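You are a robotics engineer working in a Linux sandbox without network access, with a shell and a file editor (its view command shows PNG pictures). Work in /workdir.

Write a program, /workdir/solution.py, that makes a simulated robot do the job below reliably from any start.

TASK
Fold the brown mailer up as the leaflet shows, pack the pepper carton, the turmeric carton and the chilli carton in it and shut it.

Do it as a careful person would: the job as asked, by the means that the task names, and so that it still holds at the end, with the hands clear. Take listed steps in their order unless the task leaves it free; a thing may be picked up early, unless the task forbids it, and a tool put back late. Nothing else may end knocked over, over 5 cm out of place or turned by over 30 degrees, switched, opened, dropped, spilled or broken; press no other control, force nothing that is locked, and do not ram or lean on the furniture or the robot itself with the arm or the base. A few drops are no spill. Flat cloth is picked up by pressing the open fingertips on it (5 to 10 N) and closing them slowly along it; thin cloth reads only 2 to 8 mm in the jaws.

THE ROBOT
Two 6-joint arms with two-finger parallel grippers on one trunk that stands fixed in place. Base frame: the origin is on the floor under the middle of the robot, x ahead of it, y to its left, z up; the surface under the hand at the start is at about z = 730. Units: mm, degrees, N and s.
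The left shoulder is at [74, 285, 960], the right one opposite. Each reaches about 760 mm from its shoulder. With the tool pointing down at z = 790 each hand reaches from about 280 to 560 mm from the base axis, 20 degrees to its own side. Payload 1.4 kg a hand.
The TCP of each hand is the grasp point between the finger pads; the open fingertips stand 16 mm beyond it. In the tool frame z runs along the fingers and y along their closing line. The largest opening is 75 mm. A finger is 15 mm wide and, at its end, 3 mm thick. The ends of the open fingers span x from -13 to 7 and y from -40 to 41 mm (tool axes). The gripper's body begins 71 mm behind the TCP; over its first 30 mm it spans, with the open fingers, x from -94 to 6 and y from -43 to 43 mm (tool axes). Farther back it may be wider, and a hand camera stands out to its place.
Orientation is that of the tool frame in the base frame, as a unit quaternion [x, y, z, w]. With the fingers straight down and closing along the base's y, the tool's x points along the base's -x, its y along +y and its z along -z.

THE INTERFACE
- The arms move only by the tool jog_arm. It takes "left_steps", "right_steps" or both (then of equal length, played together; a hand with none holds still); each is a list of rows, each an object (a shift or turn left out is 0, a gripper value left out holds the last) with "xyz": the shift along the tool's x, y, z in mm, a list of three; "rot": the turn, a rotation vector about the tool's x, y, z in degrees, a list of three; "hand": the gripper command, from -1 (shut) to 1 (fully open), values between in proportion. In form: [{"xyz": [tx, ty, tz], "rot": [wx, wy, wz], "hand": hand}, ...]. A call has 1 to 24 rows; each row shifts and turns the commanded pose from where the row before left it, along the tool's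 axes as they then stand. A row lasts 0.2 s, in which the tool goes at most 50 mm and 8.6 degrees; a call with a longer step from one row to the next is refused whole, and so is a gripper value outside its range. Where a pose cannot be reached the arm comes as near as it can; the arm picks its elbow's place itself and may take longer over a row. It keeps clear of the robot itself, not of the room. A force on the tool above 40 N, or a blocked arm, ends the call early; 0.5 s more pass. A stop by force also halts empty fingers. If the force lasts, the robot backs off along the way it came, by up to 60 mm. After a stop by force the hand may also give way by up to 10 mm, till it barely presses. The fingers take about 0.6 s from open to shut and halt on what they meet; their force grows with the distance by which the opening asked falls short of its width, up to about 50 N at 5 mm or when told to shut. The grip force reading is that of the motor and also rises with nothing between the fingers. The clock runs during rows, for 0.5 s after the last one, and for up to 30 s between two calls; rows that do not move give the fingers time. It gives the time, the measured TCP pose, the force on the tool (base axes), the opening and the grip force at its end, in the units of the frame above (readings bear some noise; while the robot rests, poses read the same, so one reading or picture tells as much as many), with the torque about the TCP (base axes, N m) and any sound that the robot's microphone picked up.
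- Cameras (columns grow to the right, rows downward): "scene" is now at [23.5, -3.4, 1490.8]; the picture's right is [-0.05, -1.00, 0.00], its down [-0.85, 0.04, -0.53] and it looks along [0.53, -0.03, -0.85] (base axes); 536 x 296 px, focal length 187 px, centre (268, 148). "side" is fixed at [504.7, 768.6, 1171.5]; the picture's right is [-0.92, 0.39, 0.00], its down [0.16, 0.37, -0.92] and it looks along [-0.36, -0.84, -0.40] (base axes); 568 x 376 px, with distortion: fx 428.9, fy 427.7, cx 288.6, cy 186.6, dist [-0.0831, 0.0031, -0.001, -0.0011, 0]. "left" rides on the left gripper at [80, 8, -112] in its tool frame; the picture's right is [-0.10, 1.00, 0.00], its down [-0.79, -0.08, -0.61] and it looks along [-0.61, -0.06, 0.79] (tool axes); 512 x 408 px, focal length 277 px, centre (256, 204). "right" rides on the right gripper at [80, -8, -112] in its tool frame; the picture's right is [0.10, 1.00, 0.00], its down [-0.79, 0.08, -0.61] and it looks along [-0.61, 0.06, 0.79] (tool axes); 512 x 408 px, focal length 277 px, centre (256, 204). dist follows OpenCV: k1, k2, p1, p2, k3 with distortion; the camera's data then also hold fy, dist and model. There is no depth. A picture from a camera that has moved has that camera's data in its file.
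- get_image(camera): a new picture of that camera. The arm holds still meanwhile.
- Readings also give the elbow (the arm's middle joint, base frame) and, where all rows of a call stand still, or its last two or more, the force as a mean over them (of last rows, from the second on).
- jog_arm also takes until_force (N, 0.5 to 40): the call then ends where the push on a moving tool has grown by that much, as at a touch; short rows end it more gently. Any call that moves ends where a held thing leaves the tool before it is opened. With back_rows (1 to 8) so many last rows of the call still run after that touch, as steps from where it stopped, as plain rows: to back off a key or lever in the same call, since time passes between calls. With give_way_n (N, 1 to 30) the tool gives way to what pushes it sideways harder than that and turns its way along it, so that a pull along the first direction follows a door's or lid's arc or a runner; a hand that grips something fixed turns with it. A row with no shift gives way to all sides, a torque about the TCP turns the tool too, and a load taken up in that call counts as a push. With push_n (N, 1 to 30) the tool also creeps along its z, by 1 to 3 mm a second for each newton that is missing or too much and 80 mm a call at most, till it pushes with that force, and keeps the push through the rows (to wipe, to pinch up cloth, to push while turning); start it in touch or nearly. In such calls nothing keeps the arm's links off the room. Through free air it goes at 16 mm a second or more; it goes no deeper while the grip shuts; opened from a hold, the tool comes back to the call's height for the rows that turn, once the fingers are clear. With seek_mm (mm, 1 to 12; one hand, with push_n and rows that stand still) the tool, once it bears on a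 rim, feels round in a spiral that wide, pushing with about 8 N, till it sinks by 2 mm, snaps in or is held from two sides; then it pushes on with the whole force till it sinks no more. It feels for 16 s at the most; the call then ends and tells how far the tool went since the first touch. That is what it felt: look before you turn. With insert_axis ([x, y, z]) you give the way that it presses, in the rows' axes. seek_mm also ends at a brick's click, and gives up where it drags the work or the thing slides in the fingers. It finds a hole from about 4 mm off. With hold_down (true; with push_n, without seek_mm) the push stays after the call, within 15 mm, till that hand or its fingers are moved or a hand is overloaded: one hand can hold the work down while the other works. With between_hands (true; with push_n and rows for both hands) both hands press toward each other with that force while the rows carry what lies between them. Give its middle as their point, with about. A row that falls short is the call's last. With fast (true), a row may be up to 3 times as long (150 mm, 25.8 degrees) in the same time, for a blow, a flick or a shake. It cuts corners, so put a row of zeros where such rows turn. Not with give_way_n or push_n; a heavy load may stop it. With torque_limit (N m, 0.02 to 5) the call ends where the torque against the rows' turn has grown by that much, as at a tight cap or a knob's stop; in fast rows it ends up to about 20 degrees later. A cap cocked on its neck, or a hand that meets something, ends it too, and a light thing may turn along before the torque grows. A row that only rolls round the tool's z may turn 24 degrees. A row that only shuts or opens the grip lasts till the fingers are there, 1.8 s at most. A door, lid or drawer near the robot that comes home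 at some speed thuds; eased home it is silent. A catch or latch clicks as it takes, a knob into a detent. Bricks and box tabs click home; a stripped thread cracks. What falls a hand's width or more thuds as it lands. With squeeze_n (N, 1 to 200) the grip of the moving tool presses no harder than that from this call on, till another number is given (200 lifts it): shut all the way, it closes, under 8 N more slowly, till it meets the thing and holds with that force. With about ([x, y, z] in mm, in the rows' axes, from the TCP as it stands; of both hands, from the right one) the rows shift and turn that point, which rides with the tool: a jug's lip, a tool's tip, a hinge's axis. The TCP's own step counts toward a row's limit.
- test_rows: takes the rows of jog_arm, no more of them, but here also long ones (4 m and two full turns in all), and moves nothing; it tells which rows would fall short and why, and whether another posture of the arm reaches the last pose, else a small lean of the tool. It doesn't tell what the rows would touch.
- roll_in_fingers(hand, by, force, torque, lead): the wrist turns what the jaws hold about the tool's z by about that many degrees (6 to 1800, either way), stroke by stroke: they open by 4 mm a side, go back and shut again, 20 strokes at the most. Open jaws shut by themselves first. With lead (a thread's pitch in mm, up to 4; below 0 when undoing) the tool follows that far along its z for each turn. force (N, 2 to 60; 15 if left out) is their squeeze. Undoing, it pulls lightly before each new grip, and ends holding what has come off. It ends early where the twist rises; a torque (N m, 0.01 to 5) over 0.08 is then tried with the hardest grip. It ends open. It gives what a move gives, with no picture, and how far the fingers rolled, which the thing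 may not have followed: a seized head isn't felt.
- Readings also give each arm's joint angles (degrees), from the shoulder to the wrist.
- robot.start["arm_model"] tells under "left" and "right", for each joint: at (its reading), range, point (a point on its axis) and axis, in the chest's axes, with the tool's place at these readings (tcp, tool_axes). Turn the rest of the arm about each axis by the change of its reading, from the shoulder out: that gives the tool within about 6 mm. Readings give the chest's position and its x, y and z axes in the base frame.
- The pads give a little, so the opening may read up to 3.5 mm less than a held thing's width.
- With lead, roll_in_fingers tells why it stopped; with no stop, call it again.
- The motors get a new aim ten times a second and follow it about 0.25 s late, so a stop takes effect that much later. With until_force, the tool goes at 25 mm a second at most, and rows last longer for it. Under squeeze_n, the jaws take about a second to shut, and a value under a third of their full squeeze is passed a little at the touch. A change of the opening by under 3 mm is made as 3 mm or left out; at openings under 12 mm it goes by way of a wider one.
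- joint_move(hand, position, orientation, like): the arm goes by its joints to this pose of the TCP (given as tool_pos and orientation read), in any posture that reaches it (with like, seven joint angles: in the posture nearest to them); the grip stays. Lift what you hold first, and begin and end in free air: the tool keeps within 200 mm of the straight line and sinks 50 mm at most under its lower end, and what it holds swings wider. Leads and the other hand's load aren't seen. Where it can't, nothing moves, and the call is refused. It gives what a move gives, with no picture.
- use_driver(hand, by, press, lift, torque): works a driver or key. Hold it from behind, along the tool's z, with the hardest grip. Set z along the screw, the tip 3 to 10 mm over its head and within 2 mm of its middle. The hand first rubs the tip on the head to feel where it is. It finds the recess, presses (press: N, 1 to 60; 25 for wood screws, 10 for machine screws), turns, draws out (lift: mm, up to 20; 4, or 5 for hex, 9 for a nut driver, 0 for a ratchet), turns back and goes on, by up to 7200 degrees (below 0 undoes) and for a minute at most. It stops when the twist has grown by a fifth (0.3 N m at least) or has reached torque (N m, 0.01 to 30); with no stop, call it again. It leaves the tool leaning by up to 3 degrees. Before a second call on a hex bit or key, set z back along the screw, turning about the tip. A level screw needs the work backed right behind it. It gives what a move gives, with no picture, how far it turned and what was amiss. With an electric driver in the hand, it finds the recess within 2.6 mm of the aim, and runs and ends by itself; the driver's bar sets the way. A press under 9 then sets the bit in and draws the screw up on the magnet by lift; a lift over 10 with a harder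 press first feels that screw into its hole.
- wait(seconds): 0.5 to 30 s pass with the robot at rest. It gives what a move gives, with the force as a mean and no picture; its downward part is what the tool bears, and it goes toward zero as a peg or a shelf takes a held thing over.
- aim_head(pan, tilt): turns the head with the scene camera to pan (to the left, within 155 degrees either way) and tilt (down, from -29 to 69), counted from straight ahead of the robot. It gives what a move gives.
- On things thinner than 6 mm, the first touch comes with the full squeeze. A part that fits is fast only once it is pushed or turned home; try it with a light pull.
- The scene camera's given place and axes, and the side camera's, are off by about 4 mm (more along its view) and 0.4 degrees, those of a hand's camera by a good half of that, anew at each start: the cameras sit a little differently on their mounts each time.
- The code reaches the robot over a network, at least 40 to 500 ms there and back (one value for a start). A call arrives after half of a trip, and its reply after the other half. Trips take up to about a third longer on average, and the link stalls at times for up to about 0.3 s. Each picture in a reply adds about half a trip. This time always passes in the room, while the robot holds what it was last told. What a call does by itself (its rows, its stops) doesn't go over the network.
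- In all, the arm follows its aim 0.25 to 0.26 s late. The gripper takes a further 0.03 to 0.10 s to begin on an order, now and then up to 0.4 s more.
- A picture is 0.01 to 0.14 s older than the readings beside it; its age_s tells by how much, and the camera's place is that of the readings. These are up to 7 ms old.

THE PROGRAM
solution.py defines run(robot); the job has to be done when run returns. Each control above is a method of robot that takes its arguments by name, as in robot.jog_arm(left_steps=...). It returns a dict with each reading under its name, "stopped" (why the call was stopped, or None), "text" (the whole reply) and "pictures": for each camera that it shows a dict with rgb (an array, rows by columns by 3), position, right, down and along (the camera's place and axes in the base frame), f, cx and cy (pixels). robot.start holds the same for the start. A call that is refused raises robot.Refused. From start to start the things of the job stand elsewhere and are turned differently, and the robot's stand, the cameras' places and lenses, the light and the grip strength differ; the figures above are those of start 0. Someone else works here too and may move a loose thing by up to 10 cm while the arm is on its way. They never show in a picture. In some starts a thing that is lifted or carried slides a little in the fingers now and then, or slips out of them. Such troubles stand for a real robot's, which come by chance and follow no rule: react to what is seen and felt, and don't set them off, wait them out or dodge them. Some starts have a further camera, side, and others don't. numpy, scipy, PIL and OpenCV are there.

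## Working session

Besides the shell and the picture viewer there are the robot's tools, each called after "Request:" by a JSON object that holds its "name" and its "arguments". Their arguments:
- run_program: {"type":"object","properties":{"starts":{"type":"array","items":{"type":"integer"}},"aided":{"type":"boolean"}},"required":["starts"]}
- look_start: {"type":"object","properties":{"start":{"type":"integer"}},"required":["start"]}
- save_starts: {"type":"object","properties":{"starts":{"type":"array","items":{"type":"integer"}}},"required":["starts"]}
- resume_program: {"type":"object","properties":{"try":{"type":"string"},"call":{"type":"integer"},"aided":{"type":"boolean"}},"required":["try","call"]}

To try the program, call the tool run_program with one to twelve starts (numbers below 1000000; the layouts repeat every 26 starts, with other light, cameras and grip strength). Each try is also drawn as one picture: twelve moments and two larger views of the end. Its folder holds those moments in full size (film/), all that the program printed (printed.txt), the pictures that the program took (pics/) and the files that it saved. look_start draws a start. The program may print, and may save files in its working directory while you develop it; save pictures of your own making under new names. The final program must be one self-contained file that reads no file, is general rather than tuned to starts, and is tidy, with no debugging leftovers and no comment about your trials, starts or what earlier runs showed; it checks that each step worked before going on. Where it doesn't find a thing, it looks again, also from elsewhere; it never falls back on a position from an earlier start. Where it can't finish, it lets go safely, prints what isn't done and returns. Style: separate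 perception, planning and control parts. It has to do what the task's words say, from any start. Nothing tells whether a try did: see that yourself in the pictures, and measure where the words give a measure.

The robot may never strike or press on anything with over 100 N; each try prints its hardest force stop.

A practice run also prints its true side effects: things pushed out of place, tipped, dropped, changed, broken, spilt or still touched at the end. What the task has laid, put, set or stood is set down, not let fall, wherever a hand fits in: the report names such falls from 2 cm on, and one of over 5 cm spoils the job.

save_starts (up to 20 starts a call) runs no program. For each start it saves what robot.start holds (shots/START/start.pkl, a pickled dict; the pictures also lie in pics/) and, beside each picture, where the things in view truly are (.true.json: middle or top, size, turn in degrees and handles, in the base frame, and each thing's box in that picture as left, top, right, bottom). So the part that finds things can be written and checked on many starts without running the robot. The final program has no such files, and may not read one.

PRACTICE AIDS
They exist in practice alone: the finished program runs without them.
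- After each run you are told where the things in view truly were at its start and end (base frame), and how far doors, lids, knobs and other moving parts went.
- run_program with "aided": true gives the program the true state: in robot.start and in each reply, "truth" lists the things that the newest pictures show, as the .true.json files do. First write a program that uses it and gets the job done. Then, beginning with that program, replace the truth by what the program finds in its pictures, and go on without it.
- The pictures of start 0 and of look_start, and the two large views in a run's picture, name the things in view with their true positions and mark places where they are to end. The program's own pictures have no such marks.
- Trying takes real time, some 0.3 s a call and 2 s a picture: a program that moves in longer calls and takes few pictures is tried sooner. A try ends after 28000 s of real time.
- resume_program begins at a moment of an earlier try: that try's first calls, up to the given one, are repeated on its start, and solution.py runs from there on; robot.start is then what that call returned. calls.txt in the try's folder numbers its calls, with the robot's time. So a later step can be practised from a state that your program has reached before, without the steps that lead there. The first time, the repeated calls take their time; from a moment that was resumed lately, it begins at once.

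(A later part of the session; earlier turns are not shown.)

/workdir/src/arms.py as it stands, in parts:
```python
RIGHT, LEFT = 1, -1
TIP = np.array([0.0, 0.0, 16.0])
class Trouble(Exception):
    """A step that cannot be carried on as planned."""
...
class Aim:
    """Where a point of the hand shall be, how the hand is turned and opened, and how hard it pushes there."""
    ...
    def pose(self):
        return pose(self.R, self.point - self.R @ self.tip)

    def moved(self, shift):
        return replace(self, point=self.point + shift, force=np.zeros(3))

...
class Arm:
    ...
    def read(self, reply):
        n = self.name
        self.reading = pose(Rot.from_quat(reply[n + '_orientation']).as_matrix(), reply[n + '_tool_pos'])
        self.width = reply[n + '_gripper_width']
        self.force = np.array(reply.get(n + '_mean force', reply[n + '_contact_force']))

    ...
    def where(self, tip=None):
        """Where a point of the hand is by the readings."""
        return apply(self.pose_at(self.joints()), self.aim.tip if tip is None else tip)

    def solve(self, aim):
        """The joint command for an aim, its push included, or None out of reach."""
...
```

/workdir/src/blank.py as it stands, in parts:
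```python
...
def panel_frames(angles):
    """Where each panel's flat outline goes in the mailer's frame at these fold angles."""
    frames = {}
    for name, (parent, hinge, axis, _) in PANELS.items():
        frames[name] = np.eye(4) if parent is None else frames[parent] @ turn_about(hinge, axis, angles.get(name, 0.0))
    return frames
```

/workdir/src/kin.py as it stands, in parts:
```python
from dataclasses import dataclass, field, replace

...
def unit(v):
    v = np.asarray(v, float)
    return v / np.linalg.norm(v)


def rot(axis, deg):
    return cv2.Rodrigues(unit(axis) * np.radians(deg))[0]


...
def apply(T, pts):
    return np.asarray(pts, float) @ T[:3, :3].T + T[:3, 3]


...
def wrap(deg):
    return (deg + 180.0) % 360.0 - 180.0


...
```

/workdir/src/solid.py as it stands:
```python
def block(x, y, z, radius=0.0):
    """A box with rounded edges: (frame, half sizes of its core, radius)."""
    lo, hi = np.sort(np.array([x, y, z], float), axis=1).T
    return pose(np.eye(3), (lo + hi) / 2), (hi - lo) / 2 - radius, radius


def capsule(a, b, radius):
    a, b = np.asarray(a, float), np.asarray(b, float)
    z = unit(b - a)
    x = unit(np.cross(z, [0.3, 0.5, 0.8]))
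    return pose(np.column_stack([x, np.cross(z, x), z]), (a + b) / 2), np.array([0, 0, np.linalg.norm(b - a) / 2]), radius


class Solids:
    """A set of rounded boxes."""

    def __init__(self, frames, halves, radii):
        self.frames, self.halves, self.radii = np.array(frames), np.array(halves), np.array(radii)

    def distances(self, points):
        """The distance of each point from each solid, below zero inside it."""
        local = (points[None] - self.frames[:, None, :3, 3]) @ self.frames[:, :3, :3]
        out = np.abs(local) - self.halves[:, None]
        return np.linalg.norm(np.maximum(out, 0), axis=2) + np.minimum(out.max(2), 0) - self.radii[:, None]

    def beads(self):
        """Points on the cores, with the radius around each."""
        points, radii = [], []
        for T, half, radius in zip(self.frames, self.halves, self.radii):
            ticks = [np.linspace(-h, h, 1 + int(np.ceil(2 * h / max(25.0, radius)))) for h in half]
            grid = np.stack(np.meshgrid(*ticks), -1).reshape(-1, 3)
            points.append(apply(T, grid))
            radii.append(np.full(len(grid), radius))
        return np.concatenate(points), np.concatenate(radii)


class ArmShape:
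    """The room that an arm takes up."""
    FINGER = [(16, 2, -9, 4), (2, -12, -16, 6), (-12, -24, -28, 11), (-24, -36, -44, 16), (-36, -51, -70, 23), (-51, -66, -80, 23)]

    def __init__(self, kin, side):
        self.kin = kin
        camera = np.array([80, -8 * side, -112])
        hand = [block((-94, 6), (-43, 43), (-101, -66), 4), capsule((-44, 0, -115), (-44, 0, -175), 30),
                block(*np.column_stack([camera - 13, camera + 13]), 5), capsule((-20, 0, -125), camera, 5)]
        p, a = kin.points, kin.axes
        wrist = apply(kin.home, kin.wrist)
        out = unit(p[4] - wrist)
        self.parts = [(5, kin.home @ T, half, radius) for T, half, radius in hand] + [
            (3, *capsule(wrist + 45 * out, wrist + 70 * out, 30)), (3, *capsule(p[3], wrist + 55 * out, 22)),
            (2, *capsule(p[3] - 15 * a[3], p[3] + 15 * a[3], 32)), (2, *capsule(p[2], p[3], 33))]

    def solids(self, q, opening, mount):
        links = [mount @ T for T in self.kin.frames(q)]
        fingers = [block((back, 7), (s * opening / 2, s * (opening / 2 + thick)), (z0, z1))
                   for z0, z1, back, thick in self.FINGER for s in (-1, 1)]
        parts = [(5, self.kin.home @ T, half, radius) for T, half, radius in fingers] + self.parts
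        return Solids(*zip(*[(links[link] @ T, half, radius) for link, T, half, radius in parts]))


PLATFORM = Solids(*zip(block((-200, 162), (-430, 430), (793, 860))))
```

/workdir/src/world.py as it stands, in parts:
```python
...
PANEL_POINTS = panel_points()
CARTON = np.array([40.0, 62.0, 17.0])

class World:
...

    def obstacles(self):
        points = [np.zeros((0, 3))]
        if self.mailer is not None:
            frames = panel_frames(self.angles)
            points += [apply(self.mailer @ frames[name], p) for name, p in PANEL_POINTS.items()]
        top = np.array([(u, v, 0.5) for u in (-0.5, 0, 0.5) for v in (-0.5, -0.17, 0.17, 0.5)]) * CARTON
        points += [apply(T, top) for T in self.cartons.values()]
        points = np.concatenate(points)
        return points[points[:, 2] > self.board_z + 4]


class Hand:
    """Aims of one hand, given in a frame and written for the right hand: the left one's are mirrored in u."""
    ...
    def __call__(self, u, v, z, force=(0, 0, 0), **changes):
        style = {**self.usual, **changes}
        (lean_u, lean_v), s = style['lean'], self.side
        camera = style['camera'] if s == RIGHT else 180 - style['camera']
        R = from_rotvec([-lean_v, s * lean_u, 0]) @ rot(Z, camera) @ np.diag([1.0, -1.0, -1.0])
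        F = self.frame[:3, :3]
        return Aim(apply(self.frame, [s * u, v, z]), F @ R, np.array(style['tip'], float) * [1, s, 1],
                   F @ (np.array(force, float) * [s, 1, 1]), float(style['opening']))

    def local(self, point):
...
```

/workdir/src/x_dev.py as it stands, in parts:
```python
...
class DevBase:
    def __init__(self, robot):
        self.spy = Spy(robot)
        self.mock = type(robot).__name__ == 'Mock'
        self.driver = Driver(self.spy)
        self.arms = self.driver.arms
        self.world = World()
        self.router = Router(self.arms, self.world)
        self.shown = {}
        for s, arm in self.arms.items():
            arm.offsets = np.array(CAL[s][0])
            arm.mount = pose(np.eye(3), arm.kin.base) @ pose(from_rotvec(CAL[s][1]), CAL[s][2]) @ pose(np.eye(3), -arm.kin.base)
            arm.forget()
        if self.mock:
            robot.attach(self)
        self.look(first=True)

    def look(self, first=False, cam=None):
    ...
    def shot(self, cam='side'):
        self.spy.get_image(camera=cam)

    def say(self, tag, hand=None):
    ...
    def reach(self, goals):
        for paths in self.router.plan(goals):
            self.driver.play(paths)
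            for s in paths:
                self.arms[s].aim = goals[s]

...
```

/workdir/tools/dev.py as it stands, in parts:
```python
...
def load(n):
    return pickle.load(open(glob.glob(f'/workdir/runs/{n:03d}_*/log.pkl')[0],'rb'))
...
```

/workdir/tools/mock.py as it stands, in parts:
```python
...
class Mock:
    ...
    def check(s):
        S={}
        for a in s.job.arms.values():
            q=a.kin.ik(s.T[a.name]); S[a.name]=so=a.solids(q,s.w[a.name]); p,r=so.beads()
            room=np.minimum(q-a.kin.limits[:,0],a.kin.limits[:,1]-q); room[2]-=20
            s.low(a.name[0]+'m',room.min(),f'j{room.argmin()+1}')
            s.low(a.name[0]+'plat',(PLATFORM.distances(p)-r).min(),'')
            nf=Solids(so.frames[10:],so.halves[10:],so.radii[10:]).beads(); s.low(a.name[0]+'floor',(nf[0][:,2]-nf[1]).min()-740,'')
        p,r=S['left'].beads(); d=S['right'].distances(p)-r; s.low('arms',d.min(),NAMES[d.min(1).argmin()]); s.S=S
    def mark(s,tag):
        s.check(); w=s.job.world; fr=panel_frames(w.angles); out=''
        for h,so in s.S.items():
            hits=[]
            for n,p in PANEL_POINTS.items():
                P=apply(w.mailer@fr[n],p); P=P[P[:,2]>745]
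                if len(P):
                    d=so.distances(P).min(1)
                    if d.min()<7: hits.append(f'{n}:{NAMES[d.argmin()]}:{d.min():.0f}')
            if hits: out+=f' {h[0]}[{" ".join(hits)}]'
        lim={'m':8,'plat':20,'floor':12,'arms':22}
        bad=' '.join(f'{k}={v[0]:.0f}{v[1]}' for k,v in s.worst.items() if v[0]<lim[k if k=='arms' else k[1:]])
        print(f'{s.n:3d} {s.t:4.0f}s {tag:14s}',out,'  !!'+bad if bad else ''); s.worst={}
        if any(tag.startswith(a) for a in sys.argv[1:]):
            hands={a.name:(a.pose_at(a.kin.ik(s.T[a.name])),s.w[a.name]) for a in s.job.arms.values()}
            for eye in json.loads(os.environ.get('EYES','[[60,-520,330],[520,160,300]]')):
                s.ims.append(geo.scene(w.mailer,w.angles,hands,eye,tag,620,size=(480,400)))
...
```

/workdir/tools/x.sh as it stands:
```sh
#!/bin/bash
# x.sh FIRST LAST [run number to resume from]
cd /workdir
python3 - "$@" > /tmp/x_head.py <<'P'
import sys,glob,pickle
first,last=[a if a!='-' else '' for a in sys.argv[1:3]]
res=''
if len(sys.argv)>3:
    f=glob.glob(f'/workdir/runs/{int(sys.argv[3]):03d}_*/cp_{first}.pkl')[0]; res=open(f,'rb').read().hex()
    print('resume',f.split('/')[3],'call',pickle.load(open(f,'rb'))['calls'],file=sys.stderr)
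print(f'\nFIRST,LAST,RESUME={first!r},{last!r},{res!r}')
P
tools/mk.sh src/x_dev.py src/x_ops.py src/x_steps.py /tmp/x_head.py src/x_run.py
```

View /workdir/v/a.png

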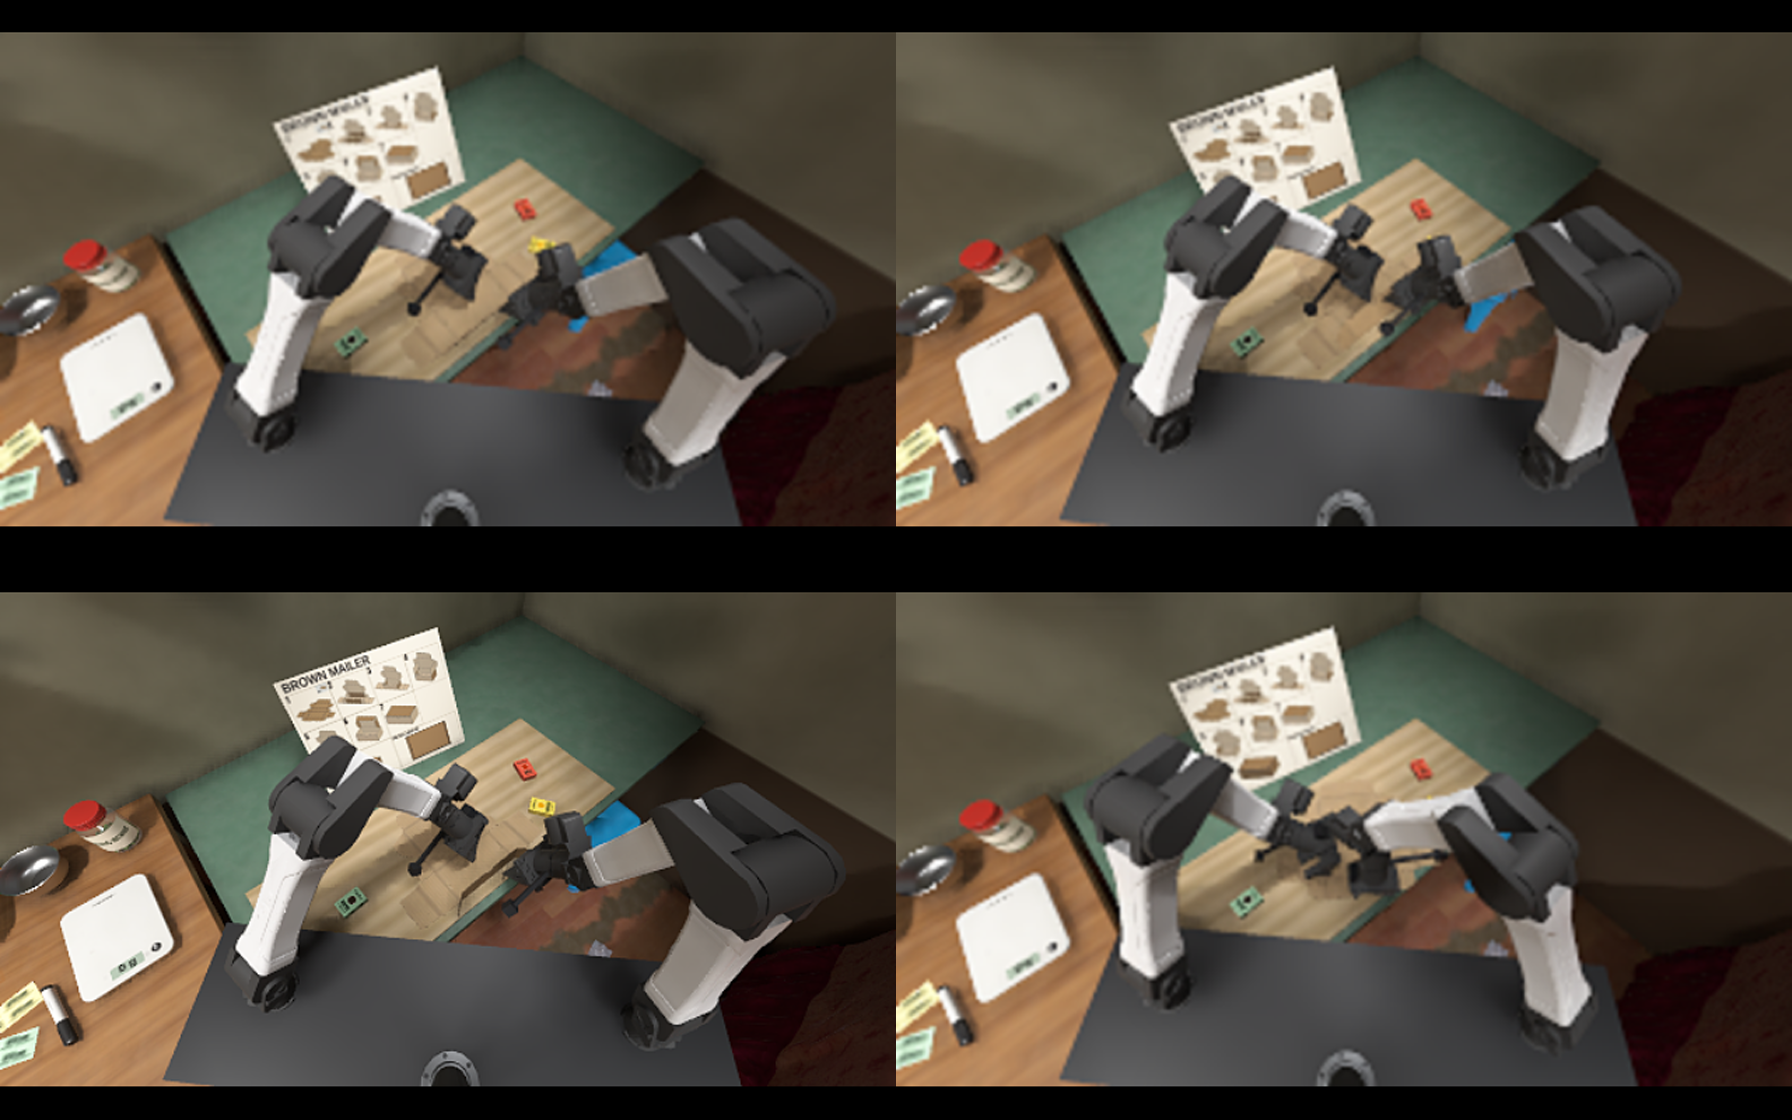

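```bash
cd /workdir && python3 - <<'E'
import re
s=open('src/solid.py').read()
s=s.replace('''    def __init__(self, frames, halves, radii):
        self.frames, self.halves, self.radii = np.array(frames), np.array(halves), np.array(radii)
''','''    def __init__(self, frames, halves, radii):
        self.frames, self.halves, self.radii = np.array(frames), np.array(halves), np.array(radii)
        grids = []
        for half, radius in zip(self.halves, self.radii):
            ticks = [np.linspace(-h, h, 1 + int(np.ceil(2 * h / max(25.0, radius)))) for h in half]
            grids.append(np.stack(np.meshgrid(*ticks), -1).reshape(-1, 3))
        self.owner = np.repeat(np.arange(len(grids)), [len(g) for g in grids])
        self.grid = np.concatenate(grids)

    def placed(self, frames):
        other = copy(self)
        other.frames = frames
        return other
''')
a=s.index('        points, radii = [], []'); b=s.index('class ArmShape')
s=s[:a]+'''        frames = self.frames[self.owner]
        return np.einsum('nij,nj->ni', frames[:, :3, :3], self.grid) + frames[:, :3, 3], self.radii[self.owner]


'''+s[b:]
a=s.index('        self.parts = ['); b=s.index('PLATFORM =')
s=s[:a]+'''        fingers = [block((back, 7), (0, s * thick), (z0, z1)) for z0, z1, back, thick in self.FINGER for s in (-1, 1)]
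        parts = [(5, kin.home @ T, half, radius) for T, half, radius in fingers + hand] + [
            (3, *capsule(wrist + 45 * out, wrist + 70 * out, 30)), (3, *capsule(p[3], wrist + 55 * out, 22)),
            (2, *capsule(p[3] - 15 * a[3], p[3] + 15 * a[3], 32)), (2, *capsule(p[2], p[3], 33))]
        self.links = [part[0] for part in parts]
        self.shut = Solids(*list(zip(*parts))[1:])
        self.spread = np.zeros_like(self.shut.frames)
        self.spread[:len(fingers), :3, 3] = np.outer([-0.5, 0.5] * len(self.FINGER), kin.home[:3, 1])

    def solids(self, q, opening, mount):
        links = mount @ np.array(self.kin.frames(q))
        return self.shut.placed(links[self.links] @ (self.shut.frames + opening * self.spread))


'''+s[b:]
open('src/solid.py','w').write(s)
s=open('src/kin.py').read()
s=s.replace('from dataclasses','from copy import copy\nfrom dataclasses',1)
open('src/kin.py','w').write(s)

s=open('src/world.py').read()
s=s.replace('''    def obstacles(self):
        points = [np.zeros((0, 3))]
        if self.mailer is not None:
            frames = panel_frames(self.angles)
            points += [apply(self.mailer @ frames[name], p) for name, p in PANEL_POINTS.items()]
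''','''    def obstacles(self, angles=None, but=()):
        """Points on all that stands above the board, with some creases at other angles and some panels left out."""
        points = [np.zeros((0, 3))]
        if self.mailer is not None:
            frames = panel_frames({**self.angles, **(angles or {})})
            points += [apply(self.mailer @ frames[name], p) for name, p in PANEL_POINTS.items() if name not in but]
''')
s=s.replace('''        F = self.frame[:3, :3]
        return Aim(apply(self.frame, [s * u, v, z]), F @ R, np.array(style['tip'], float) * [1, s, 1],
                   F @ (np.array(force, float) * [s, 1, 1]), float(style['opening']))
''','''        if style['tip'] is LOWEST:
            tip = TIP + np.clip(-8 * R[2], -1, 1) * [7, 3 + style['opening'] / 2, 0]
        else:
            tip = np.array(style['tip'], float) * [1, s, 1]
        F = self.frame[:3, :3]
        return Aim(apply(self.frame, [s * u, v, z]), F @ R, tip, F @ (np.array(force, float) * [s, 1, 1]), float(style['opening']))
''')
s=s.replace("CARTON = np","LOWEST = 'the lowest corner of the fingertips'\nCARTON = np")
open('src/world.py','w').write(s)
E
cat > src/stage.py <<'E'


@dataclass
class Key:
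    """An aim of the working hand, and the crease angles to expect when it is there."""
    aim: Aim
    angles: dict = field(default_factory=dict)


def climb(score, start, steps, rounds=3):
    """Pattern search for the highest score."""
    best, value, steps = np.array(start, float), score(start), np.array(steps, float)
    for _ in range(rounds):
        better = True
        while better:
            better = False
            for move in np.concatenate([np.diag(steps), -np.diag(steps)]):
                if move.any() and (trial := score(best + move)) > value + 0.05:
                    best, value, better = best + move, trial, True
        steps /= 2
    return best, value


class Stager:
    """Picks how the hands lean and turn, so that they keep clear of the mailer, the robot and each other."""
    AMPLE = 18.0
    TIPS = 6

    def __init__(self, arms, world):
        self.arms, self.world = arms, world

    def room(self, side, aim, points, radii=0.0, free=0):
        """The least clearance of an arm at an aim; the first `free` solids of its fingers may touch the points."""
        arm = self.arms[side]
        q = arm.solve(replace(aim, force=np.zeros(3)))
        margin = arm.kin.margin(q)
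        if margin < -20:
            return margin
        solids = arm.solids(q, aim.opening)
        beads, sizes = solids.beads()
        floor = (beads[:, 2] - sizes)[solids.owner >= self.TIPS].min() - self.world.board_z + 4
        gaps = [1.5 * margin, floor, (PLATFORM.distances(beads) - sizes).min() - 8]
        if len(points):
            each = (solids.distances(points) - radii).min(1)
            each[:self.TIPS] += 5
            gaps.append(each[free:].min())
        return min(gaps)

    def swept(self, side, keys):
        """Points and radii that cover a working hand and the mailer during a stroke."""
        arm, angles, parts = self.arms[side], {}, []
        for key in keys:
            angles.update(key.angles)
            beads, sizes = arm.solids(arm.solve(key.aim), key.aim.opening).beads()
            points = self.world.obstacles(angles)
            parts += [np.column_stack([beads, sizes + 6]), np.column_stack([points, np.ones(len(points))])]
        cloud = np.concatenate(parts)
        _, first = np.unique((cloud / 8).round(), axis=0, return_index=True)
        return cloud[first, :3], cloud[first, 3]

    def holder(self, side, keys, spot, reach):
        """A hand, with its place, that presses the card down within `reach` of a spot while the other one works."""
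        points, radii = self.swept(-side, keys)

        def hand(x):
            return Hand(self.world.mailer, side, x[2:4], x[4], LOWEST)

        def score(x):
            if (np.abs(x[:2] - np.array(spot)) > reach).any() or np.hypot(*x[2:4]) > 46:
                return -999.0
            room = self.room(side, hand(x)(x[0], x[1], 1), points, radii)
            return min(room, self.AMPLE) + 0.05 * min(room, 40) - 0.04 * np.hypot(*x[2:4]) - 0.02 * np.abs(x[:2] - spot).sum()

        seeds = [np.array([*spot, *lean, camera]) for lean in ((10, -10), (35, -15), (38, 5), (15, -35), (25, 20))
                 for camera in range(-150, 61, 35)]
        seeds = sorted(seeds, key=score)[-3:]
        x, value = max((climb(score, seed, [8, 8, 8, 8, 16]) for seed in seeds), key=lambda found: found[1])
        if value < 2:
            raise Trouble('no room to hold the mailer down')
        self.chosen = x, value
        return hand(x), x[:2]
E
cat > tools/mk.sh <<'E'
#!/bin/bash
cd /workdir; cat src/kin.py src/blank.py src/solid.py src/arms.py src/world.py src/route.py src/stage.py "$@" > solution.py; python3 -c "import ast;ast.parse(open('/workdir/solution.py').read())"; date
E
cp src/x_ops.py old/x_ops1.py
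cat > src/x_ops.py <<'E'


def polar(hand, hinge, out):
    """Aims about a level crease: radius, fold angle, a level overshoot toward the crease and a rise."""
    hinge, out = np.array([*hinge, 0.0]), np.array([*out, 0.0])

    def at(radius, angle, over=0.0, lift=0.0, **style):
        ray = out * np.cos(np.radians(angle)) + Z * np.sin(np.radians(angle))
        return hand(*(hinge + radius * ray - over * out + lift * Z), **style)
    return at


def flip_keys(at, radius, creases, depth=0.0):
    """A fingertip on the board pushes on a flap's edge and takes it up by friction."""
    return [Key(at(radius, angle, over, depth * np.cos(np.radians(angle))), {c: angle / len(creases) for c in creases})
            for angle, over in ((0, 17), (10, 17), (22, 17), (35, 15), (48, 9))]


class Job(DevBase):
    def hand(self, side, **style):
        return Hand(self.world.mailer, side, **style)

    def stroke(self, side, keys, speed=60.0, rest=0, tag=None):
        if self.mock:
            for k, key in enumerate(keys):
                self.move({side: key.aim}, speed=speed)
                self.world.angles.update(key.angles)
                self.spy.robot.t -= 0.9 * (k > 0)
                self.say(f'{tag}.{k}')
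            return
        self.move({side: [key.aim for key in keys]}, speed=speed, rest=rest)
        for key in keys:
            self.world.angles.update(key.angles)
        self.say(tag, self.hand(side))

    def hold(self, side, keys, spot, reach, force=18.0):
        """One hand presses the card down while the other goes to the first of its keys."""
        hand, (u, v) = self.stager.holder(side, keys, spot, reach)
        print('   holder', *self.stager.chosen)
        press = hand(u, v, 1, force=(0, 0, -force))
        self.reach({side: press.moved(-20 * press.R[:, 2]), -side: keys[0].aim})
        self.move({side: [press.moved(-3 * press.R[:, 2]), press]}, speed=45)
        self.say('hold', hand)

    def withdraw(self, side, way=25):
        aim = self.arms[side].aim
        self.move({side: aim.moved(-way * aim.R[:, 2])}, speed=90)

    def touch(self, side, aim):
        """Sets a fingertip down on what is under an aim, and tells how far from there it came to rest."""
        self.move({side: [aim.moved(5 * Z), aim.moved(-9 * Z)]}, speed=40, rest=1)
        self.say('touch', self.hand(side))
        return self.arms[side].where()[2] - aim.point[2]

    def drag(self, centre, yaw):
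        M = self.world.mailer
        turn = wrap(yaw - np.degrees(np.arctan2(M[1, 0], M[0, 0])))
        shift = np.array([*centre, M[2, 3]]) - M[:3, 3]
        frames = [pose(rot(Z, turn * t) @ M[:3, :3], M[:3, 3] + shift * t) for t in np.linspace(0, 1.2, 7)]
        at = lambda F, s, z, **k: Hand(F, s, camera=-70, lean=(0, -6), tip=(7, 0, 16))(108, 0, z, **k)
        self.reach({s: at(M, s, 22) for s in self.arms})
        ways = {}
        for s in self.arms:
            ways[s] = [at(M, s, 3), at(M, s, 1, force=(0, 0, -8))]
            for F0, F1 in zip(frames, frames[1:]):
                aim = at(F1, s, 1, force=(0, 0, -8))
                ways[s].append(replace(aim, force=aim.force + 3 * unit(aim.point - at(F0, s, 1).point)))
        self.move(ways, speed=40, rest=2)
        self.say('dragged', [Hand(frames[-1], s) for s in self.arms])
        self.move({s: at(frames[-1], s, 25) for s in self.arms})
        self.world.mailer = pose(rot(Z, yaw), [*centre, 741])
        self.look()

    def front_test(self):
        hand = self.hand(LEFT, lean=(4, 8), camera=0, tip=(4, -3, 16))
        at = polar(hand, (48, -46), (0, -1))
        hover = Key(at(60, 0, lift=18))
        fold = lambda a: Key(at(38, a, lean=(12, -8)), {'front': a})
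        self.hold(RIGHT, [hover] + flip_keys(at, 52, ['front']) + [fold(a) for a in (70, 100, 130, 163)], (10, 25), (50, 8))
        depth = self.touch(LEFT, at(60, 0, lift=-1)) - 1
        keys = flip_keys(at, 52, ['front'], depth)
        self.stroke(LEFT, [Key(at(60, 0, lift=depth))] + keys[:1], speed=30, tag='edge')
        self.stroke(LEFT, keys[1:3], speed=35, tag='flip')
        self.stroke(LEFT, [Key(at(52, 35, 12))], speed=35, tag='flip')
        if not self.mock and self.spy.angles()['front'] < 20:
            raise Trouble('no flip')
        low = dict(lean=(4, -25), tip=(4, -3, 16))
        self.stroke(LEFT, [Key(at(52, 30, 10, **low)), Key(at(46, 20, **low))], speed=35, tag='under')
        for a in (42, 50, 58, 66):
            self.stroke(LEFT, [Key(at(46, b, **low)) for b in (30, a)], rest=1, tag=f'fold {a}')
            self.stroke(LEFT, [Key(at(46, b, **low)) for b in (30, 8)], rest=1, tag='   back')
        self.shot('right')
        self.stroke(LEFT, [Key(at(42, 35, **low))] + [fold(a) for a in (60, 80, 100, 120, 140, 152, 163)], rest=1, tag='over')
        self.shot('right')
        self.stroke(LEFT, [fold(a) for a in (140, 115, 90, 65)] + [Key(at(70, 60), {'front': 90})], speed=90, tag='free')
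        self.withdraw(RIGHT, 60)
        self.shot('right'); self.shot('left'); self.shot('side')
        self.look()
E
python3 - <<'E'
s=open('/workdir/src/x_dev.py').read()
s=s.replace("        self.shown = {}\n","        self.stager = Stager(self.arms, self.world)\n        self.shown = {}\n")
open('/workdir/src/x_dev.py','w').write(s)
s=open('/workdir/tools/mock.py').read()
s=s.replace("nf=Solids(so.frames[10:],so.halves[10:],so.radii[10:]).beads(); s.low(a.name[0]+'floor',(nf[0][:,2]-nf[1]).min()-740,'')","s.low(a.name[0]+'floor',(p[:,2]-r)[so.owner>=10].min()-740,'')")
s=s.replace("print(f'{s.n:3d}","if out or bad or os.environ.get('ALL'): print(f'{s.n:3d}")
open('/workdir/tools/mock.py','w').write(s)
E
cat > src/x_steps.py <<'E'


STEPS = [('drag', lambda j: j.drag((392, 15), -90)), ('front', Job.front_test), ('end', None)]
E
tools/x.sh - front && time python3 tools/mock.py hold over.6
```

```text
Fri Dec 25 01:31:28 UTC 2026
== drag
== front
   holder [ 10.  33.  25.  16. -80.] 17.70586809458327
 11   23s flip.0          l[front:f0:-1] 
 12   23s flip.1          l[front:f0:-1] 
 15   27s under.1         l[front:f0:-0] 
 16   28s fold 42.0       l[front:f0:2] 
 18   30s    back.0       l[front:f0:2] 
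 19   30s    back.1       l[front:f1:1] 
 20   31s fold 50.0       l[front:f0:2] 
 22   33s    back.0       l[front:f0:2] 
 23   34s    back.1       l[front:f1:1] 
 24   35s fold 58.0       l[front:f0:2] 
 26   37s    back.0       l[front:f0:2] 
 27   37s    back.1       l[front:f1:1] 
 28   38s fold 66.0       l[front:f0:2] 
 30   40s    back.0       l[front:f0:2] 
 31   41s    back.1       l[front:f1:1] 
 34   43s over.1          l[front:f0:-2] 
 35   43s over.2          l[front:f0:-1] 
 36   44s over.3          l[front:f1:2] 
 37   44s over.4          l[front:f0:2] 
 38   45s over.5          l[front:f0:2] 
 39   45s over.6          l[front:f0:2] 
 40   45s over.7          l[front:f0:2] 
 42   46s free.0          l[front:f0:2] 
 43   46s free.1          l[front:f0:2] 
 44   46s free.2          l[front:f1:1] 
 45   47s free.3          l[front:f0:-1] 
time 49
real	0m2.821s
user	0m2.547s
sys	0m0.343s
```

```bash
cd /workdir && python3 - <<'E'
s=open('/workdir/src/x_ops.py').read()
s=s.replace("""            self.stroke(LEFT, [Key(at(46, b, **low)) for b in (30, a)], rest=1, tag=f'fold {a}')
            self.stroke(LEFT, [Key(at(46, b, **low)) for b in (30, 8)], rest=1, tag='   back')
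""","""            self.stroke(LEFT, [Key(at(48, 15, 6, **low)), Key(at(47, 30, 2, **low)), Key(at(46, a, **low))], rest=1, tag=f'fold {a}')
            self.stroke(LEFT, [Key(at(46, 25, **low)), Key(at(46, 8, **low)), Key(at(49, 0, lift=depth + 2, **low))], rest=1, tag='   back')
""").replace("for a in (42, 50, 58, 66)","for a in (38, 46, 54, 62)")
open('/workdir/src/x_ops.py','w').write(s)
E
tools/x.sh - front && python3 tools/mock.py | grep '!!'
```

```text
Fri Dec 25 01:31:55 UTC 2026
```

Request:
{"name": "run_program", "arguments": {"starts": [1], "aided": true}}

```text
start 1: the program ran to its end; ended at 27 s after 12 calls; force stops 0; side effects: parcel is still touched; picture: runs/014_start1/film.png
truly, at the start (base frame, mm): brown mailer middle [401.0, 5.0, 741.0], turned -45.0 degrees; pepper carton middle [256.0, 248.0, 748.0], turned -132.0 degrees; brown mailer inside top [404.0, 8.0, 742.0], turned -45.0 degrees; turmeric carton middle [552.0, -187.0, 748.0], turned -11.0 degrees; chilli carton middle [677.0, -146.0, 748.0], turned -64.0 degrees; brown mailer front wall middle [350.0, -46.0, 741.0], turned to 0.0 degrees (shut 90.0, open 0.0); brown mailer right front ear middle [424.0, -117.0, 741.0], turned to -0.0 degrees (shut 90.0, open 0.0); brown mailer left inner wall middle [282.0, 124.0, 741.0], turned to -0.0 degrees (shut 90.0, open 0.0); brown mailer left wall top middle [302.0, 104.0, 741.0], turned to -0.0 degrees (shut 90.0, open 0.0); brown mailer left outer wall middle [322.0, 84.0, 741.0], turned to 0.0 degrees (shut 90.0, open 0.0); brown mailer left back ear middle [378.0, 128.0, 741.0], turned to 0.0 degrees (shut 90.0, open 0.0); brown mailer left front ear middle [278.0, 28.0, 741.0], turned to -0.0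 degrees (shut 90.0, open 0.0); brown mailer left lid wing middle [434.0, 175.0, 741.0], turned to 0.0 degrees (shut 90.0, open 0.0); brown mailer right outer wall middle [480.0, -74.0, 741.0], turned to 0.0 degrees (shut 90.0, open 0.0); brown mailer right wall top middle [500.0, -94.0, 741.0], turned to -0.0 degrees (shut 90.0, open 0.0); brown mailer back wall middle [452.0, 56.0, 741.0], turned to -0.0 degrees (shut 90.0, open 0.0)
truly, at the end (base frame, mm): brown mailer middle [384.0, 14.0, 741.0], turned -87.0 degrees; pepper carton middle [256.0, 248.0, 748.0], turned -132.0 degrees; brown mailer inside top [388.0, 14.0, 742.0], turned -87.0 degrees; turmeric carton middle [552.0, -187.0, 748.0], turned -11.0 degrees; chilli carton middle [677.0, -146.0, 748.0], turned -64.0 degrees; brown mailer back wall middle [456.0, 18.0, 741.0], turned to 0.1 degrees (shut 90.0, open 0.0); brown mailer front wall middle [313.0, 10.0, 741.0], turned to -0.0 degrees (shut 90.0, open 0.0); sample parcel work board middle [449.0, 53.0, 735.0], turned -45.0 degrees; brown mailer left front ear middle [308.0, 113.0, 741.0], turned to 0.1 degrees (shut 90.0, open 0.0); brown mailer right back ear middle [460.0, -85.0, 741.0], turned to 0.1 degrees (shut 90.0, open 0.0); brown mailer right outer wall middle [390.0, -98.0, 741.0], turned to 0.0 degrees (shut 90.0, open 0.0); brown mailer lid middle [527.0, 22.0, 741.0], turned to 0.1 degrees (shut 90.0, open 0.0); brown mailer left outer wall middle [378.0, 126.0, 741.0], turned to 0.0 degrees (shut 90.0, open 0.0); brown mailer right wall top middle [392.0, -126.0, 741.0], turned to 0.3 degrees (shut 90.0, open 0.0); brown mailer left back ear middle [448.0, 121.0, 741.0], turned to 0.1 degrees (shut 90.0, open 0.0); brown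 mailer left wall top middle [376.0, 154.0, 741.0], turned to 0.3 degrees (shut 90.0, open 0.0)
truly, parts that move: brown mailer front wall turns from 90 (shut) to 0 (open) degrees: 0 at the start, 0 to 11.8 on the way, -0 at the end; brown mailer right front ear turns from 90 (shut) to 0 (open) degrees: -0 at the start, -0 to 0.1 on the way, 0.1 at the end; brown mailer left inner wall turns from 90 (shut) to 0 (open) degrees: -0 at the start, -0 to -0 on the way, -0 at the end; brown mailer left wall top turns from 90 (shut) to 0 (open) degrees: -0 at the start, -0 to 0.3 on the way, 0.3 at the end; brown mailer left outer wall turns from 90 (shut) to 0 (open) degrees: 0 at the start, 0 to 0.1 on the way, 0 at the end; brown mailer left back ear turns from 90 (shut) to 0 (open) degrees: 0 at the start, 0 to 0.1 on the way, 0.1 at the end; brown mailer left front ear turns from 90 (shut) to 0 (open) degrees: -0 at the start, -0 to 0.1 on the way, 0.1 at the end; brown mailer left lid wing turns from 90 (shut) to 0 (open) degrees: 0 at the start, 0 to 0 on the way, 0 at the end
== checkpoint drag 0
#3 9s dragged M388,15,-85  |r [105.9  11.1  -0.6] F[-1.  6. 10.] |l [109.3  -7.8   0.8] F[ 1. -6.  7.]
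== checkpoint front 4
   holder [ 14.  33.  25.  16. -80.] 17.620262471562597
#7 19s hold M384,14,-87  |r [17.5 34.1 -3.2] F[ 3.  4. 18.]
#8 21s touch M384,14,-87  |l [  48.8 -105.8   -1.1] F[-1.  0. 24.]
#9 23s edge M384,14,-87  |l [ 50.  -93.2   1. ] F[ 2. -5.  0.]
#10 25s flip M384,14,-87 tilt2 front=12 back=2 |l [ 50.1 -91.   17.4] F[-1. -3. -4.]
#11 26s flip M384,14,-87 front=-0 back=0 |l [ 47.9 -80.   28.5] F[-0.  1. -1.]
TROUBLE no flip
#11 26s trouble M384,14,-87
```

```bash
cd /workdir && python3 - <<'E'
s=open('/workdir/src/x_ops.py').read()
s=s.replace("""    def at(radius, angle, over=0.0, lift=0.0, **style):
        ray = out * np.cos(np.radians(angle)) + Z * np.sin(np.radians(angle))
        return hand(*(hinge + radius * ray - over * out + lift * Z), **style)
""","""    def at(radius, angle, push=0.0, lift=0.0, **style):
        ray = out * np.cos(np.radians(angle)) + Z * np.sin(np.radians(angle))
        return hand(*(hinge + radius * ray + lift * Z), force=-push * out, **style)
""").replace("a level overshoot toward","a level push toward")
a=s.index("    return [Key(at(radius, angle, over"); b=s.index("class Job")
s=s[:a]+"""    return [Key(at(radius + 8, 0, lift=depth)), Key(at(radius - 11, 0, lift=depth))] + [
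        Key(at(radius - 3, angle, push, depth * np.cos(np.radians(angle))), {c: angle / len(creases) for c in creases})
        for angle, push in ((0, 8), (12, 9), (24, 9), (36, 9), (50, 5))]


"""+s[b:]
s=s.replace("force=18.0","force=24.0").replace("(10, 25), (50, 8))","(10, 20), (50, 5))")
a=s.index("        self.stroke(LEFT, [Key(at(60, 0, lift=depth))]"); b=s.index("        for a in (38")
s=s[:a]+"""        self.stroke(LEFT, keys[:3], speed=30, tag='edge')
        self.stroke(LEFT, keys[3:5], speed=35, tag='flip')
        self.stroke(LEFT, keys[5:6], speed=35, tag='flip')
        if not self.mock and self.spy.angles()['front'] < 20:
            raise Trouble('no flip')
        low = dict(lean=(4, -25), tip=(4, -3, 16))
        self.stroke(LEFT, [Key(at(49, 26, 7, **low)), Key(at(46, 15, 3, **low))], speed=35, tag='under')
        self.stroke(LEFT, [Key(at(46, 8, **low)), Key(at(49, 0, lift=depth + 2, **low))], rest=1, tag='   back')
"""+s[b:]
s=s.replace("[Key(at(48, 15, 6, **low)), Key(at(47, 30, 2, **low)), Key(at(46, a, **low))]","[Key(at(48, 12, 6, **low)), Key(at(47, 26, 3, **low)), Key(at(46, a, **low))]")
open('/workdir/src/x_ops.py','w').write(s)
E
tools/x.sh front front 14 && python3 tools/mock.py | grep -E '!!|holder|TROU'
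```

```text
   holder [ 26.  24.  33.  20. -45.] 17.171195687842047
  3    7s hold              !!arms=21body
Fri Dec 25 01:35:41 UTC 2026resume 014_start1 call 4
```

Request:
{"name": "resume_program", "arguments": {"try": "014_start1", "call": 4, "aided": true}}

```text
start 1: the program ran to its end; ended at 27 s after 8 calls; force stops 0; side effects: parcel is still touched; picture: runs/015_start1/film.png
truly, at the start (base frame, mm): brown mailer middle [401.0, 5.0, 741.0], turned -45.0 degrees; pepper carton middle [256.0, 248.0, 748.0], turned -132.0 degrees; brown mailer inside top [404.0, 8.0, 742.0], turned -45.0 degrees; turmeric carton middle [552.0, -187.0, 748.0], turned -11.0 degrees; chilli carton middle [677.0, -146.0, 748.0], turned -64.0 degrees; brown mailer front wall middle [350.0, -46.0, 741.0], turned to 0.0 degrees (shut 90.0, open 0.0); brown mailer right front ear middle [424.0, -117.0, 741.0], turned to -0.0 degrees (shut 90.0, open 0.0); brown mailer left inner wall middle [282.0, 124.0, 741.0], turned to -0.0 degrees (shut 90.0, open 0.0); brown mailer left wall top middle [302.0, 104.0, 741.0], turned to -0.0 degrees (shut 90.0, open 0.0); brown mailer left outer wall middle [322.0, 84.0, 741.0], turned to 0.0 degrees (shut 90.0, open 0.0); brown mailer left back ear middle [378.0, 128.0, 741.0], turned to 0.0 degrees (shut 90.0, open 0.0); brown mailer left front ear middle [278.0, 28.0, 741.0], turned to -0.0 degrees (shut 90.0, open 0.0); brown mailer left lid wing middle [434.0, 175.0, 741.0], turned to 0.0 degrees (shut 90.0, open 0.0); brown mailer right outer wall middle [480.0, -74.0, 741.0], turned to 0.0 degrees (shut 90.0, open 0.0); brown mailer right wall top middle [500.0, -94.0, 741.0], turned to -0.0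 degrees (shut 90.0, open 0.0); brown mailer back wall middle [452.0, 56.0, 741.0], turned to -0.0 degrees (shut 90.0, open 0.0)
truly, at the end (base frame, mm): brown mailer middle [384.0, 14.0, 741.0], turned -87.0 degrees; pepper carton middle [256.0, 248.0, 748.0], turned -132.0 degrees; brown mailer inside top [388.0, 14.0, 742.0], turned -87.0 degrees; turmeric carton middle [552.0, -187.0, 748.0], turned -11.0 degrees; chilli carton middle [677.0, -146.0, 748.0], turned -64.0 degrees; brown mailer back wall middle [456.0, 18.0, 741.0], turned to 0.1 degrees (shut 90.0, open 0.0); brown mailer front wall middle [312.0, 10.0, 741.0], turned to -0.0 degrees (shut 90.0, open 0.0); sample parcel work board middle [449.0, 53.0, 735.0], turned -45.0 degrees; brown mailer left front ear middle [308.0, 113.0, 741.0], turned to 0.1 degrees (shut 90.0, open 0.0); brown mailer right back ear middle [460.0, -85.0, 741.0], turned to 0.1 degrees (shut 90.0, open 0.0); brown mailer right outer wall middle [390.0, -98.0, 741.0], turned to 0.0 degrees (shut 90.0, open 0.0); brown mailer left outer wall middle [378.0, 126.0, 741.0], turned to 0.0 degrees (shut 90.0, open 0.0); brown mailer lid middle [527.0, 22.0, 741.0], turned to -0.0 degrees (shut 90.0, open 0.0); brown mailer right wall top middle [392.0, -126.0, 741.0], turned to 0.3 degrees (shut 90.0, open 0.0); brown mailer right lid wing middle [533.0, -74.0, 741.0], turned to 0.0 degrees (shut 90.0, open 0.0); brown mailer left wall top middle [376.0, 154.0, 741.0], turned to 0.3 degrees (shut 90.0, open 0.0)
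truly, parts that move: brown mailer front wall turns from 90 (shut) to 0 (open) degrees: 0 at the start, 0 to 0.1 on the way, -0 at the end; brown mailer right front ear turns from 90 (shut) to 0 (open) degrees: -0 at the start, -0 to 0.1 on the way, 0.1 at the end; brown mailer left inner wall turns from 90 (shut) to 0 (open) degrees: -0 at the start, -0 to -0 on the way, -0 at the end; brown mailer left wall top turns from 90 (shut) to 0 (open) degrees: -0 at the start, -0 to 0.3 on the way, 0.3 at the end; brown mailer left outer wall turns from 90 (shut) to 0 (open) degrees: 0 at the start, 0 to 0 on the way, 0 at the end; brown mailer left back ear turns from 90 (shut) to 0 (open) degrees: 0 at the start, 0 to 0.1 on the way, 0.1 at the end; brown mailer left front ear turns from 90 (shut) to 0 (open) degrees: -0 at the start, -0 to 0.1 on the way, 0.1 at the end; brown mailer left lid wing turns from 90 (shut) to 0 (open) degrees: 0 at the start, 0 to 0 on the way, 0 at the end
== checkpoint front 4
   holder [ 26.  24.  33.  20. -45.] 17.171195687842047
#3 19s hold M384,14,-87  |r [31.  26.2 -5.3] F[ 2.  5. 24.]
#4 21s touch M384,14,-87  |l [  48.2 -106.1   -1.1] F[-0. -1. 22.]
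#5 23s edge M384,14,-87  |l [ 49.  -92.9   1.1] F[-3. -0.  2.]
#6 25s flip M384,14,-87  |l [ 41.8 -69.6  19.3] F[-1.  1. -1.]
#7 26s flip M384,14,-87  |l [ 40.  -61.3  27.6] F[-2.  0. -2.]
TROUBLE no flip
#7 26s trouble M384,14,-87
```

```bash
cd /workdir && python3 - <<'E'
import sys; sys.path.insert(0,'tools')
from dev import *
for n in (14,15):
  L=load(n)['log']
  for c in L[-6:]:
    r=c['reply']
    if c['call']=='jog_arm':
        rows=c['args'].get('left_steps')
        if rows: print(len(rows), np.array([x['xyz']+x['rot'] for x in rows]).round(1).tolist())
        print({k:v for k,v in r.items() if k.startswith('left') or k=='time'})
E
```

```text
{'time': 19.1, 'left_tool_pos': [265.3, 45.9, 776.1], 'left_orientation': [0.667, 0.74, -0.086, -0.001], 'left_contact_force': [0.2, -0.2, 1.9], 'left_moment': [0.0, -0.06, 0.05], 'left_gripper_width': 0.0, 'left_grasp_force': 40.2, 'left_joint angles': [50.4, 33.2, 0.0, 110.5, 35.0, 80.2, -33.6], 'left_elbow': [165.0, 173.2, 1181.0]}
5 [[0.7, 0.9, 6.9, 0.0, -0.0, 0.0], [0.7, 0.9, 6.9, 0.0, -0.0, 0.0], [0.7, 0.9, 6.9, 0.0, -0.0, 0.0], [0.7, 0.9, 6.9, 0.0, -0.0, 0.0], [0.0, 0.0, 0.0, 0.0, 0.0, 0.0]]
{'time': 20.9, 'left_tool_pos': [265.0, 45.5, 756.6], 'left_orientation': [0.667, 0.74, -0.085, -0.006], 'left_contact_force': [0.5, -1.2, 23.5], 'left_moment': [0.19, -0.01, -0.01], 'left_gripper_width': 0.0, 'left_grasp_force': 39.6, 'left_joint angles': [50.5, 36.4, 0.0, 110.8, 32.0, 80.3, -33.5], 'left_elbow': [173.1, 163.9, 1171.8], "left joints allow a turn about the tool's z of": [80.0, -160.0]}
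7 [[-0.4, -0.6, -4.4, -0.0, 0.0, -0.0], [-0.4, -0.6, -4.4, -0.0, 0.0, -0.0], [-0.3, 5.1, -0.6, -0.0, 0.0, -0.0], [-0.3, 5.1, -0.6, -0.0, 0.0, -0.0], [-0.3, 5.1, -0.6, -0.0, 0.0, -0.0], [-0.3, 5.1, -0.6, -0.0, 0.0, -0.0], [-0.3, 5.0, -0.6, -0.0, 0.0, -0.0]]
{'time': 23.1, 'left_tool_pos': [278.7, 47.5, 758.6], 'left_orientation': [0.66, 0.744, -0.099, -0.021], 'left_contact_force': [-5.5, 1.7, 0.1], 'left_moment': [0.0, 0.0, 0.02], 'left_gripper_width': 0.0, 'left_grasp_force': 39.6, 'left_joint angles': [47.7, 38.7, 0.0, 106.3, 36.2, 78.4, -35.7], 'left_elbow': [184.0, 163.0, 1165.9], "left joints allow a turn about the tool's z of": [80.0, -160.0]}
4 [[-0.5, -0.2, -4.5, -0.0, 0.0, -0.0], [-0.5, -0.2, -4.5, -0.0, 0.0, -0.0], [-0.6, 0.8, -5.4, -0.0, 0.0, -0.0], [-0.6, 0.8, -5.4, -0.0, 0.0, -0.0]]
{'time': 24.7, 'left_tool_pos': [281.0, 47.9, 774.9], 'left_orientation': [0.66, 0.744, -0.099, -0.023], 'left_contact_force': [-3.0, -1.0, -3.6], 'left_moment': [-0.04, 0.02, 0.07], 'left_gripper_width': 0.0, 'left_grasp_force': 39.9, 'left_joint angles': [47.4, 36.8, 0.0, 104.9, 39.7, 78.4, -36.0], 'left_elbow': [181.1, 169.1, 1171.1], "left joints allow a turn about the tool's z of": [80.0, -160.0]}
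2 [[-0.6, -0.4, -5.6, -0.0, 0.0, -0.0], [-0.6, -0.4, -5.6, -0.0, 0.0, -0.0]]
{'time': 26.0, 'left_tool_pos': [291.5, 46.6, 786.2], 'left_orientation': [0.666, 0.74, -0.09, -0.006], 'left_contact_force': [1.1, -0.4, -1.3], 'left_moment': [-0.05, 0.03, 0.01], 'left_gripper_width': 0.0, 'left_grasp_force': 39.9, 'left_joint angles': [46.9, 35.3, 0.0, 104.0, 40.5, 79.6, -37.0], 'left_elbow': [177.9, 173.9, 1175.0], "left joints allow a turn about the tool's z of": [80.0, -160.0]}
{'time': 18.9, 'left_tool_pos': [265.3, 45.2, 775.3], 'left_orientation': [0.668, 0.739, -0.084, -0.005], 'left_contact_force': [1.5, -1.9, -1.4], 'left_moment': [-0.02, 0.0, 0.06], 'left_gripper_width': 0.0, 'left_grasp_force': 39.9, 'left_joint angles': [50.5, 33.7, 0.0, 109.9, 35.5, 80.4, -33.6], 'left_elbow': [166.0, 171.1, 1180.0]}
5 [[0.7, 0.9, 6.9, 0.0, -0.0, 0.0], [0.7, 0.9, 6.9, 0.0, -0.0, 0.0], [0.7, 0.9, 6.9, 0.0, -0.0, 0.0], [0.7, 0.9, 6.9, 0.0, -0.0, 0.0], [0.0, 0.0, 0.0, 0.0, 0.0, 0.0]]
{'time': 20.7, 'left_tool_pos': [264.7, 44.8, 756.6], 'left_orientation': [0.668, 0.739, -0.083, -0.006], 'left_contact_force': [-0.6, -0.4, 22.1], 'left_moment': [0.16, 0.0, -0.02], 'left_gripper_width': 0.0, 'left_grasp_force': 39.9, 'left_joint angles': [50.6, 36.5, 0.0, 110.6, 32.2, 80.4, -33.5], 'left_elbow': [172.0, 163.1, 1171.9], "left joints allow a turn about the tool's z of": [80.0, -160.0]}
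9 [[-0.4, -0.6, -4.4, -0.0, 0.0, -0.0], [-0.4, -0.6, -4.4, -0.0, 0.0, -0.0], [-0.2, 4.8, -0.6, -0.0, 0.0, -0.0], [-0.2, 4.8, -0.6, -0.0, 0.0, -0.0], [-0.2, 4.8, -0.6, -0.0, 0.0, -0.0], [-0.2, 4.8, -0.6, -0.0, 0.0, -0.0], [-2.5, 4.5, -0.5, -1.7, -0.4, 0.6], [-2.4, 4.4, -0.6, -1.7, -0.4, 0.5], [-2.4, 4.4, -0.6, -1.7, -0.4, 0.5]]
{'time': 23.4, 'left_tool_pos': [278.1, 46.5, 758.8], 'left_orientation': [0.669, 0.739, -0.084, -0.003], 'left_contact_force': [-0.3, -2.8, 1.6], 'left_moment': [-0.02, 0.11, 0.01], 'left_gripper_width': 0.0, 'left_grasp_force': 40.1, 'left_joint angles': [48.8, 37.1, 0.0, 108.7, 33.4, 80.4, -35.5], 'left_elbow': [177.8, 164.9, 1169.9], "left joints allow a turn about the tool's z of": [80.0, -160.0]}
4 [[-1.0, 1.7, -5.2, -0.3, -0.1, 0.1], [-1.0, 1.7, -5.2, -0.3, -0.1, 0.1], [-0.6, 1.5, -4.9, -0.0, 0.0, 0.0], [-0.6, 1.5, -4.9, -0.0, 0.0, 0.0]]
{'time': 25.0, 'left_tool_pos': [300.5, 41.0, 777.2], 'left_orientation': [0.676, 0.733, -0.063, 0.031], 'left_contact_force': [0.9, -0.5, -0.6], 'left_moment': [-0.02, 0.08, 0.04], 'left_gripper_width': 0.0, 'left_grasp_force': 39.3, 'left_joint angles': [48.2, 35.0, 0.0, 106.6, 34.2, 83.2, -37.0], 'left_elbow': [173.9, 172.0, 1175.8], "left joints allow a turn about the tool's z of": [80.0, -160.0]}
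2 [[-0.5, 2.5, -4.5, -0.0, 0.0, 0.0], [-0.5, 2.5, -4.5, -0.0, 0.0, 0.0]]
{'time': 26.2, 'left_tool_pos': [308.7, 39.9, 785.6], 'left_orientation': [0.677, 0.732, -0.062, 0.038], 'left_contact_force': [0.5, -1.7, -2.2], 'left_moment': [-0.01, 0.05, 0.0], 'left_gripper_width': 0.0, 'left_grasp_force': 40.4, 'left_joint angles': [47.5, 34.4, 0.0, 105.2, 35.5, 83.3, -37.8], 'left_elbow': [173.8, 174.7, 1178.2], "left joints allow a turn about the tool's z of": [80.0, -160.0]}
```

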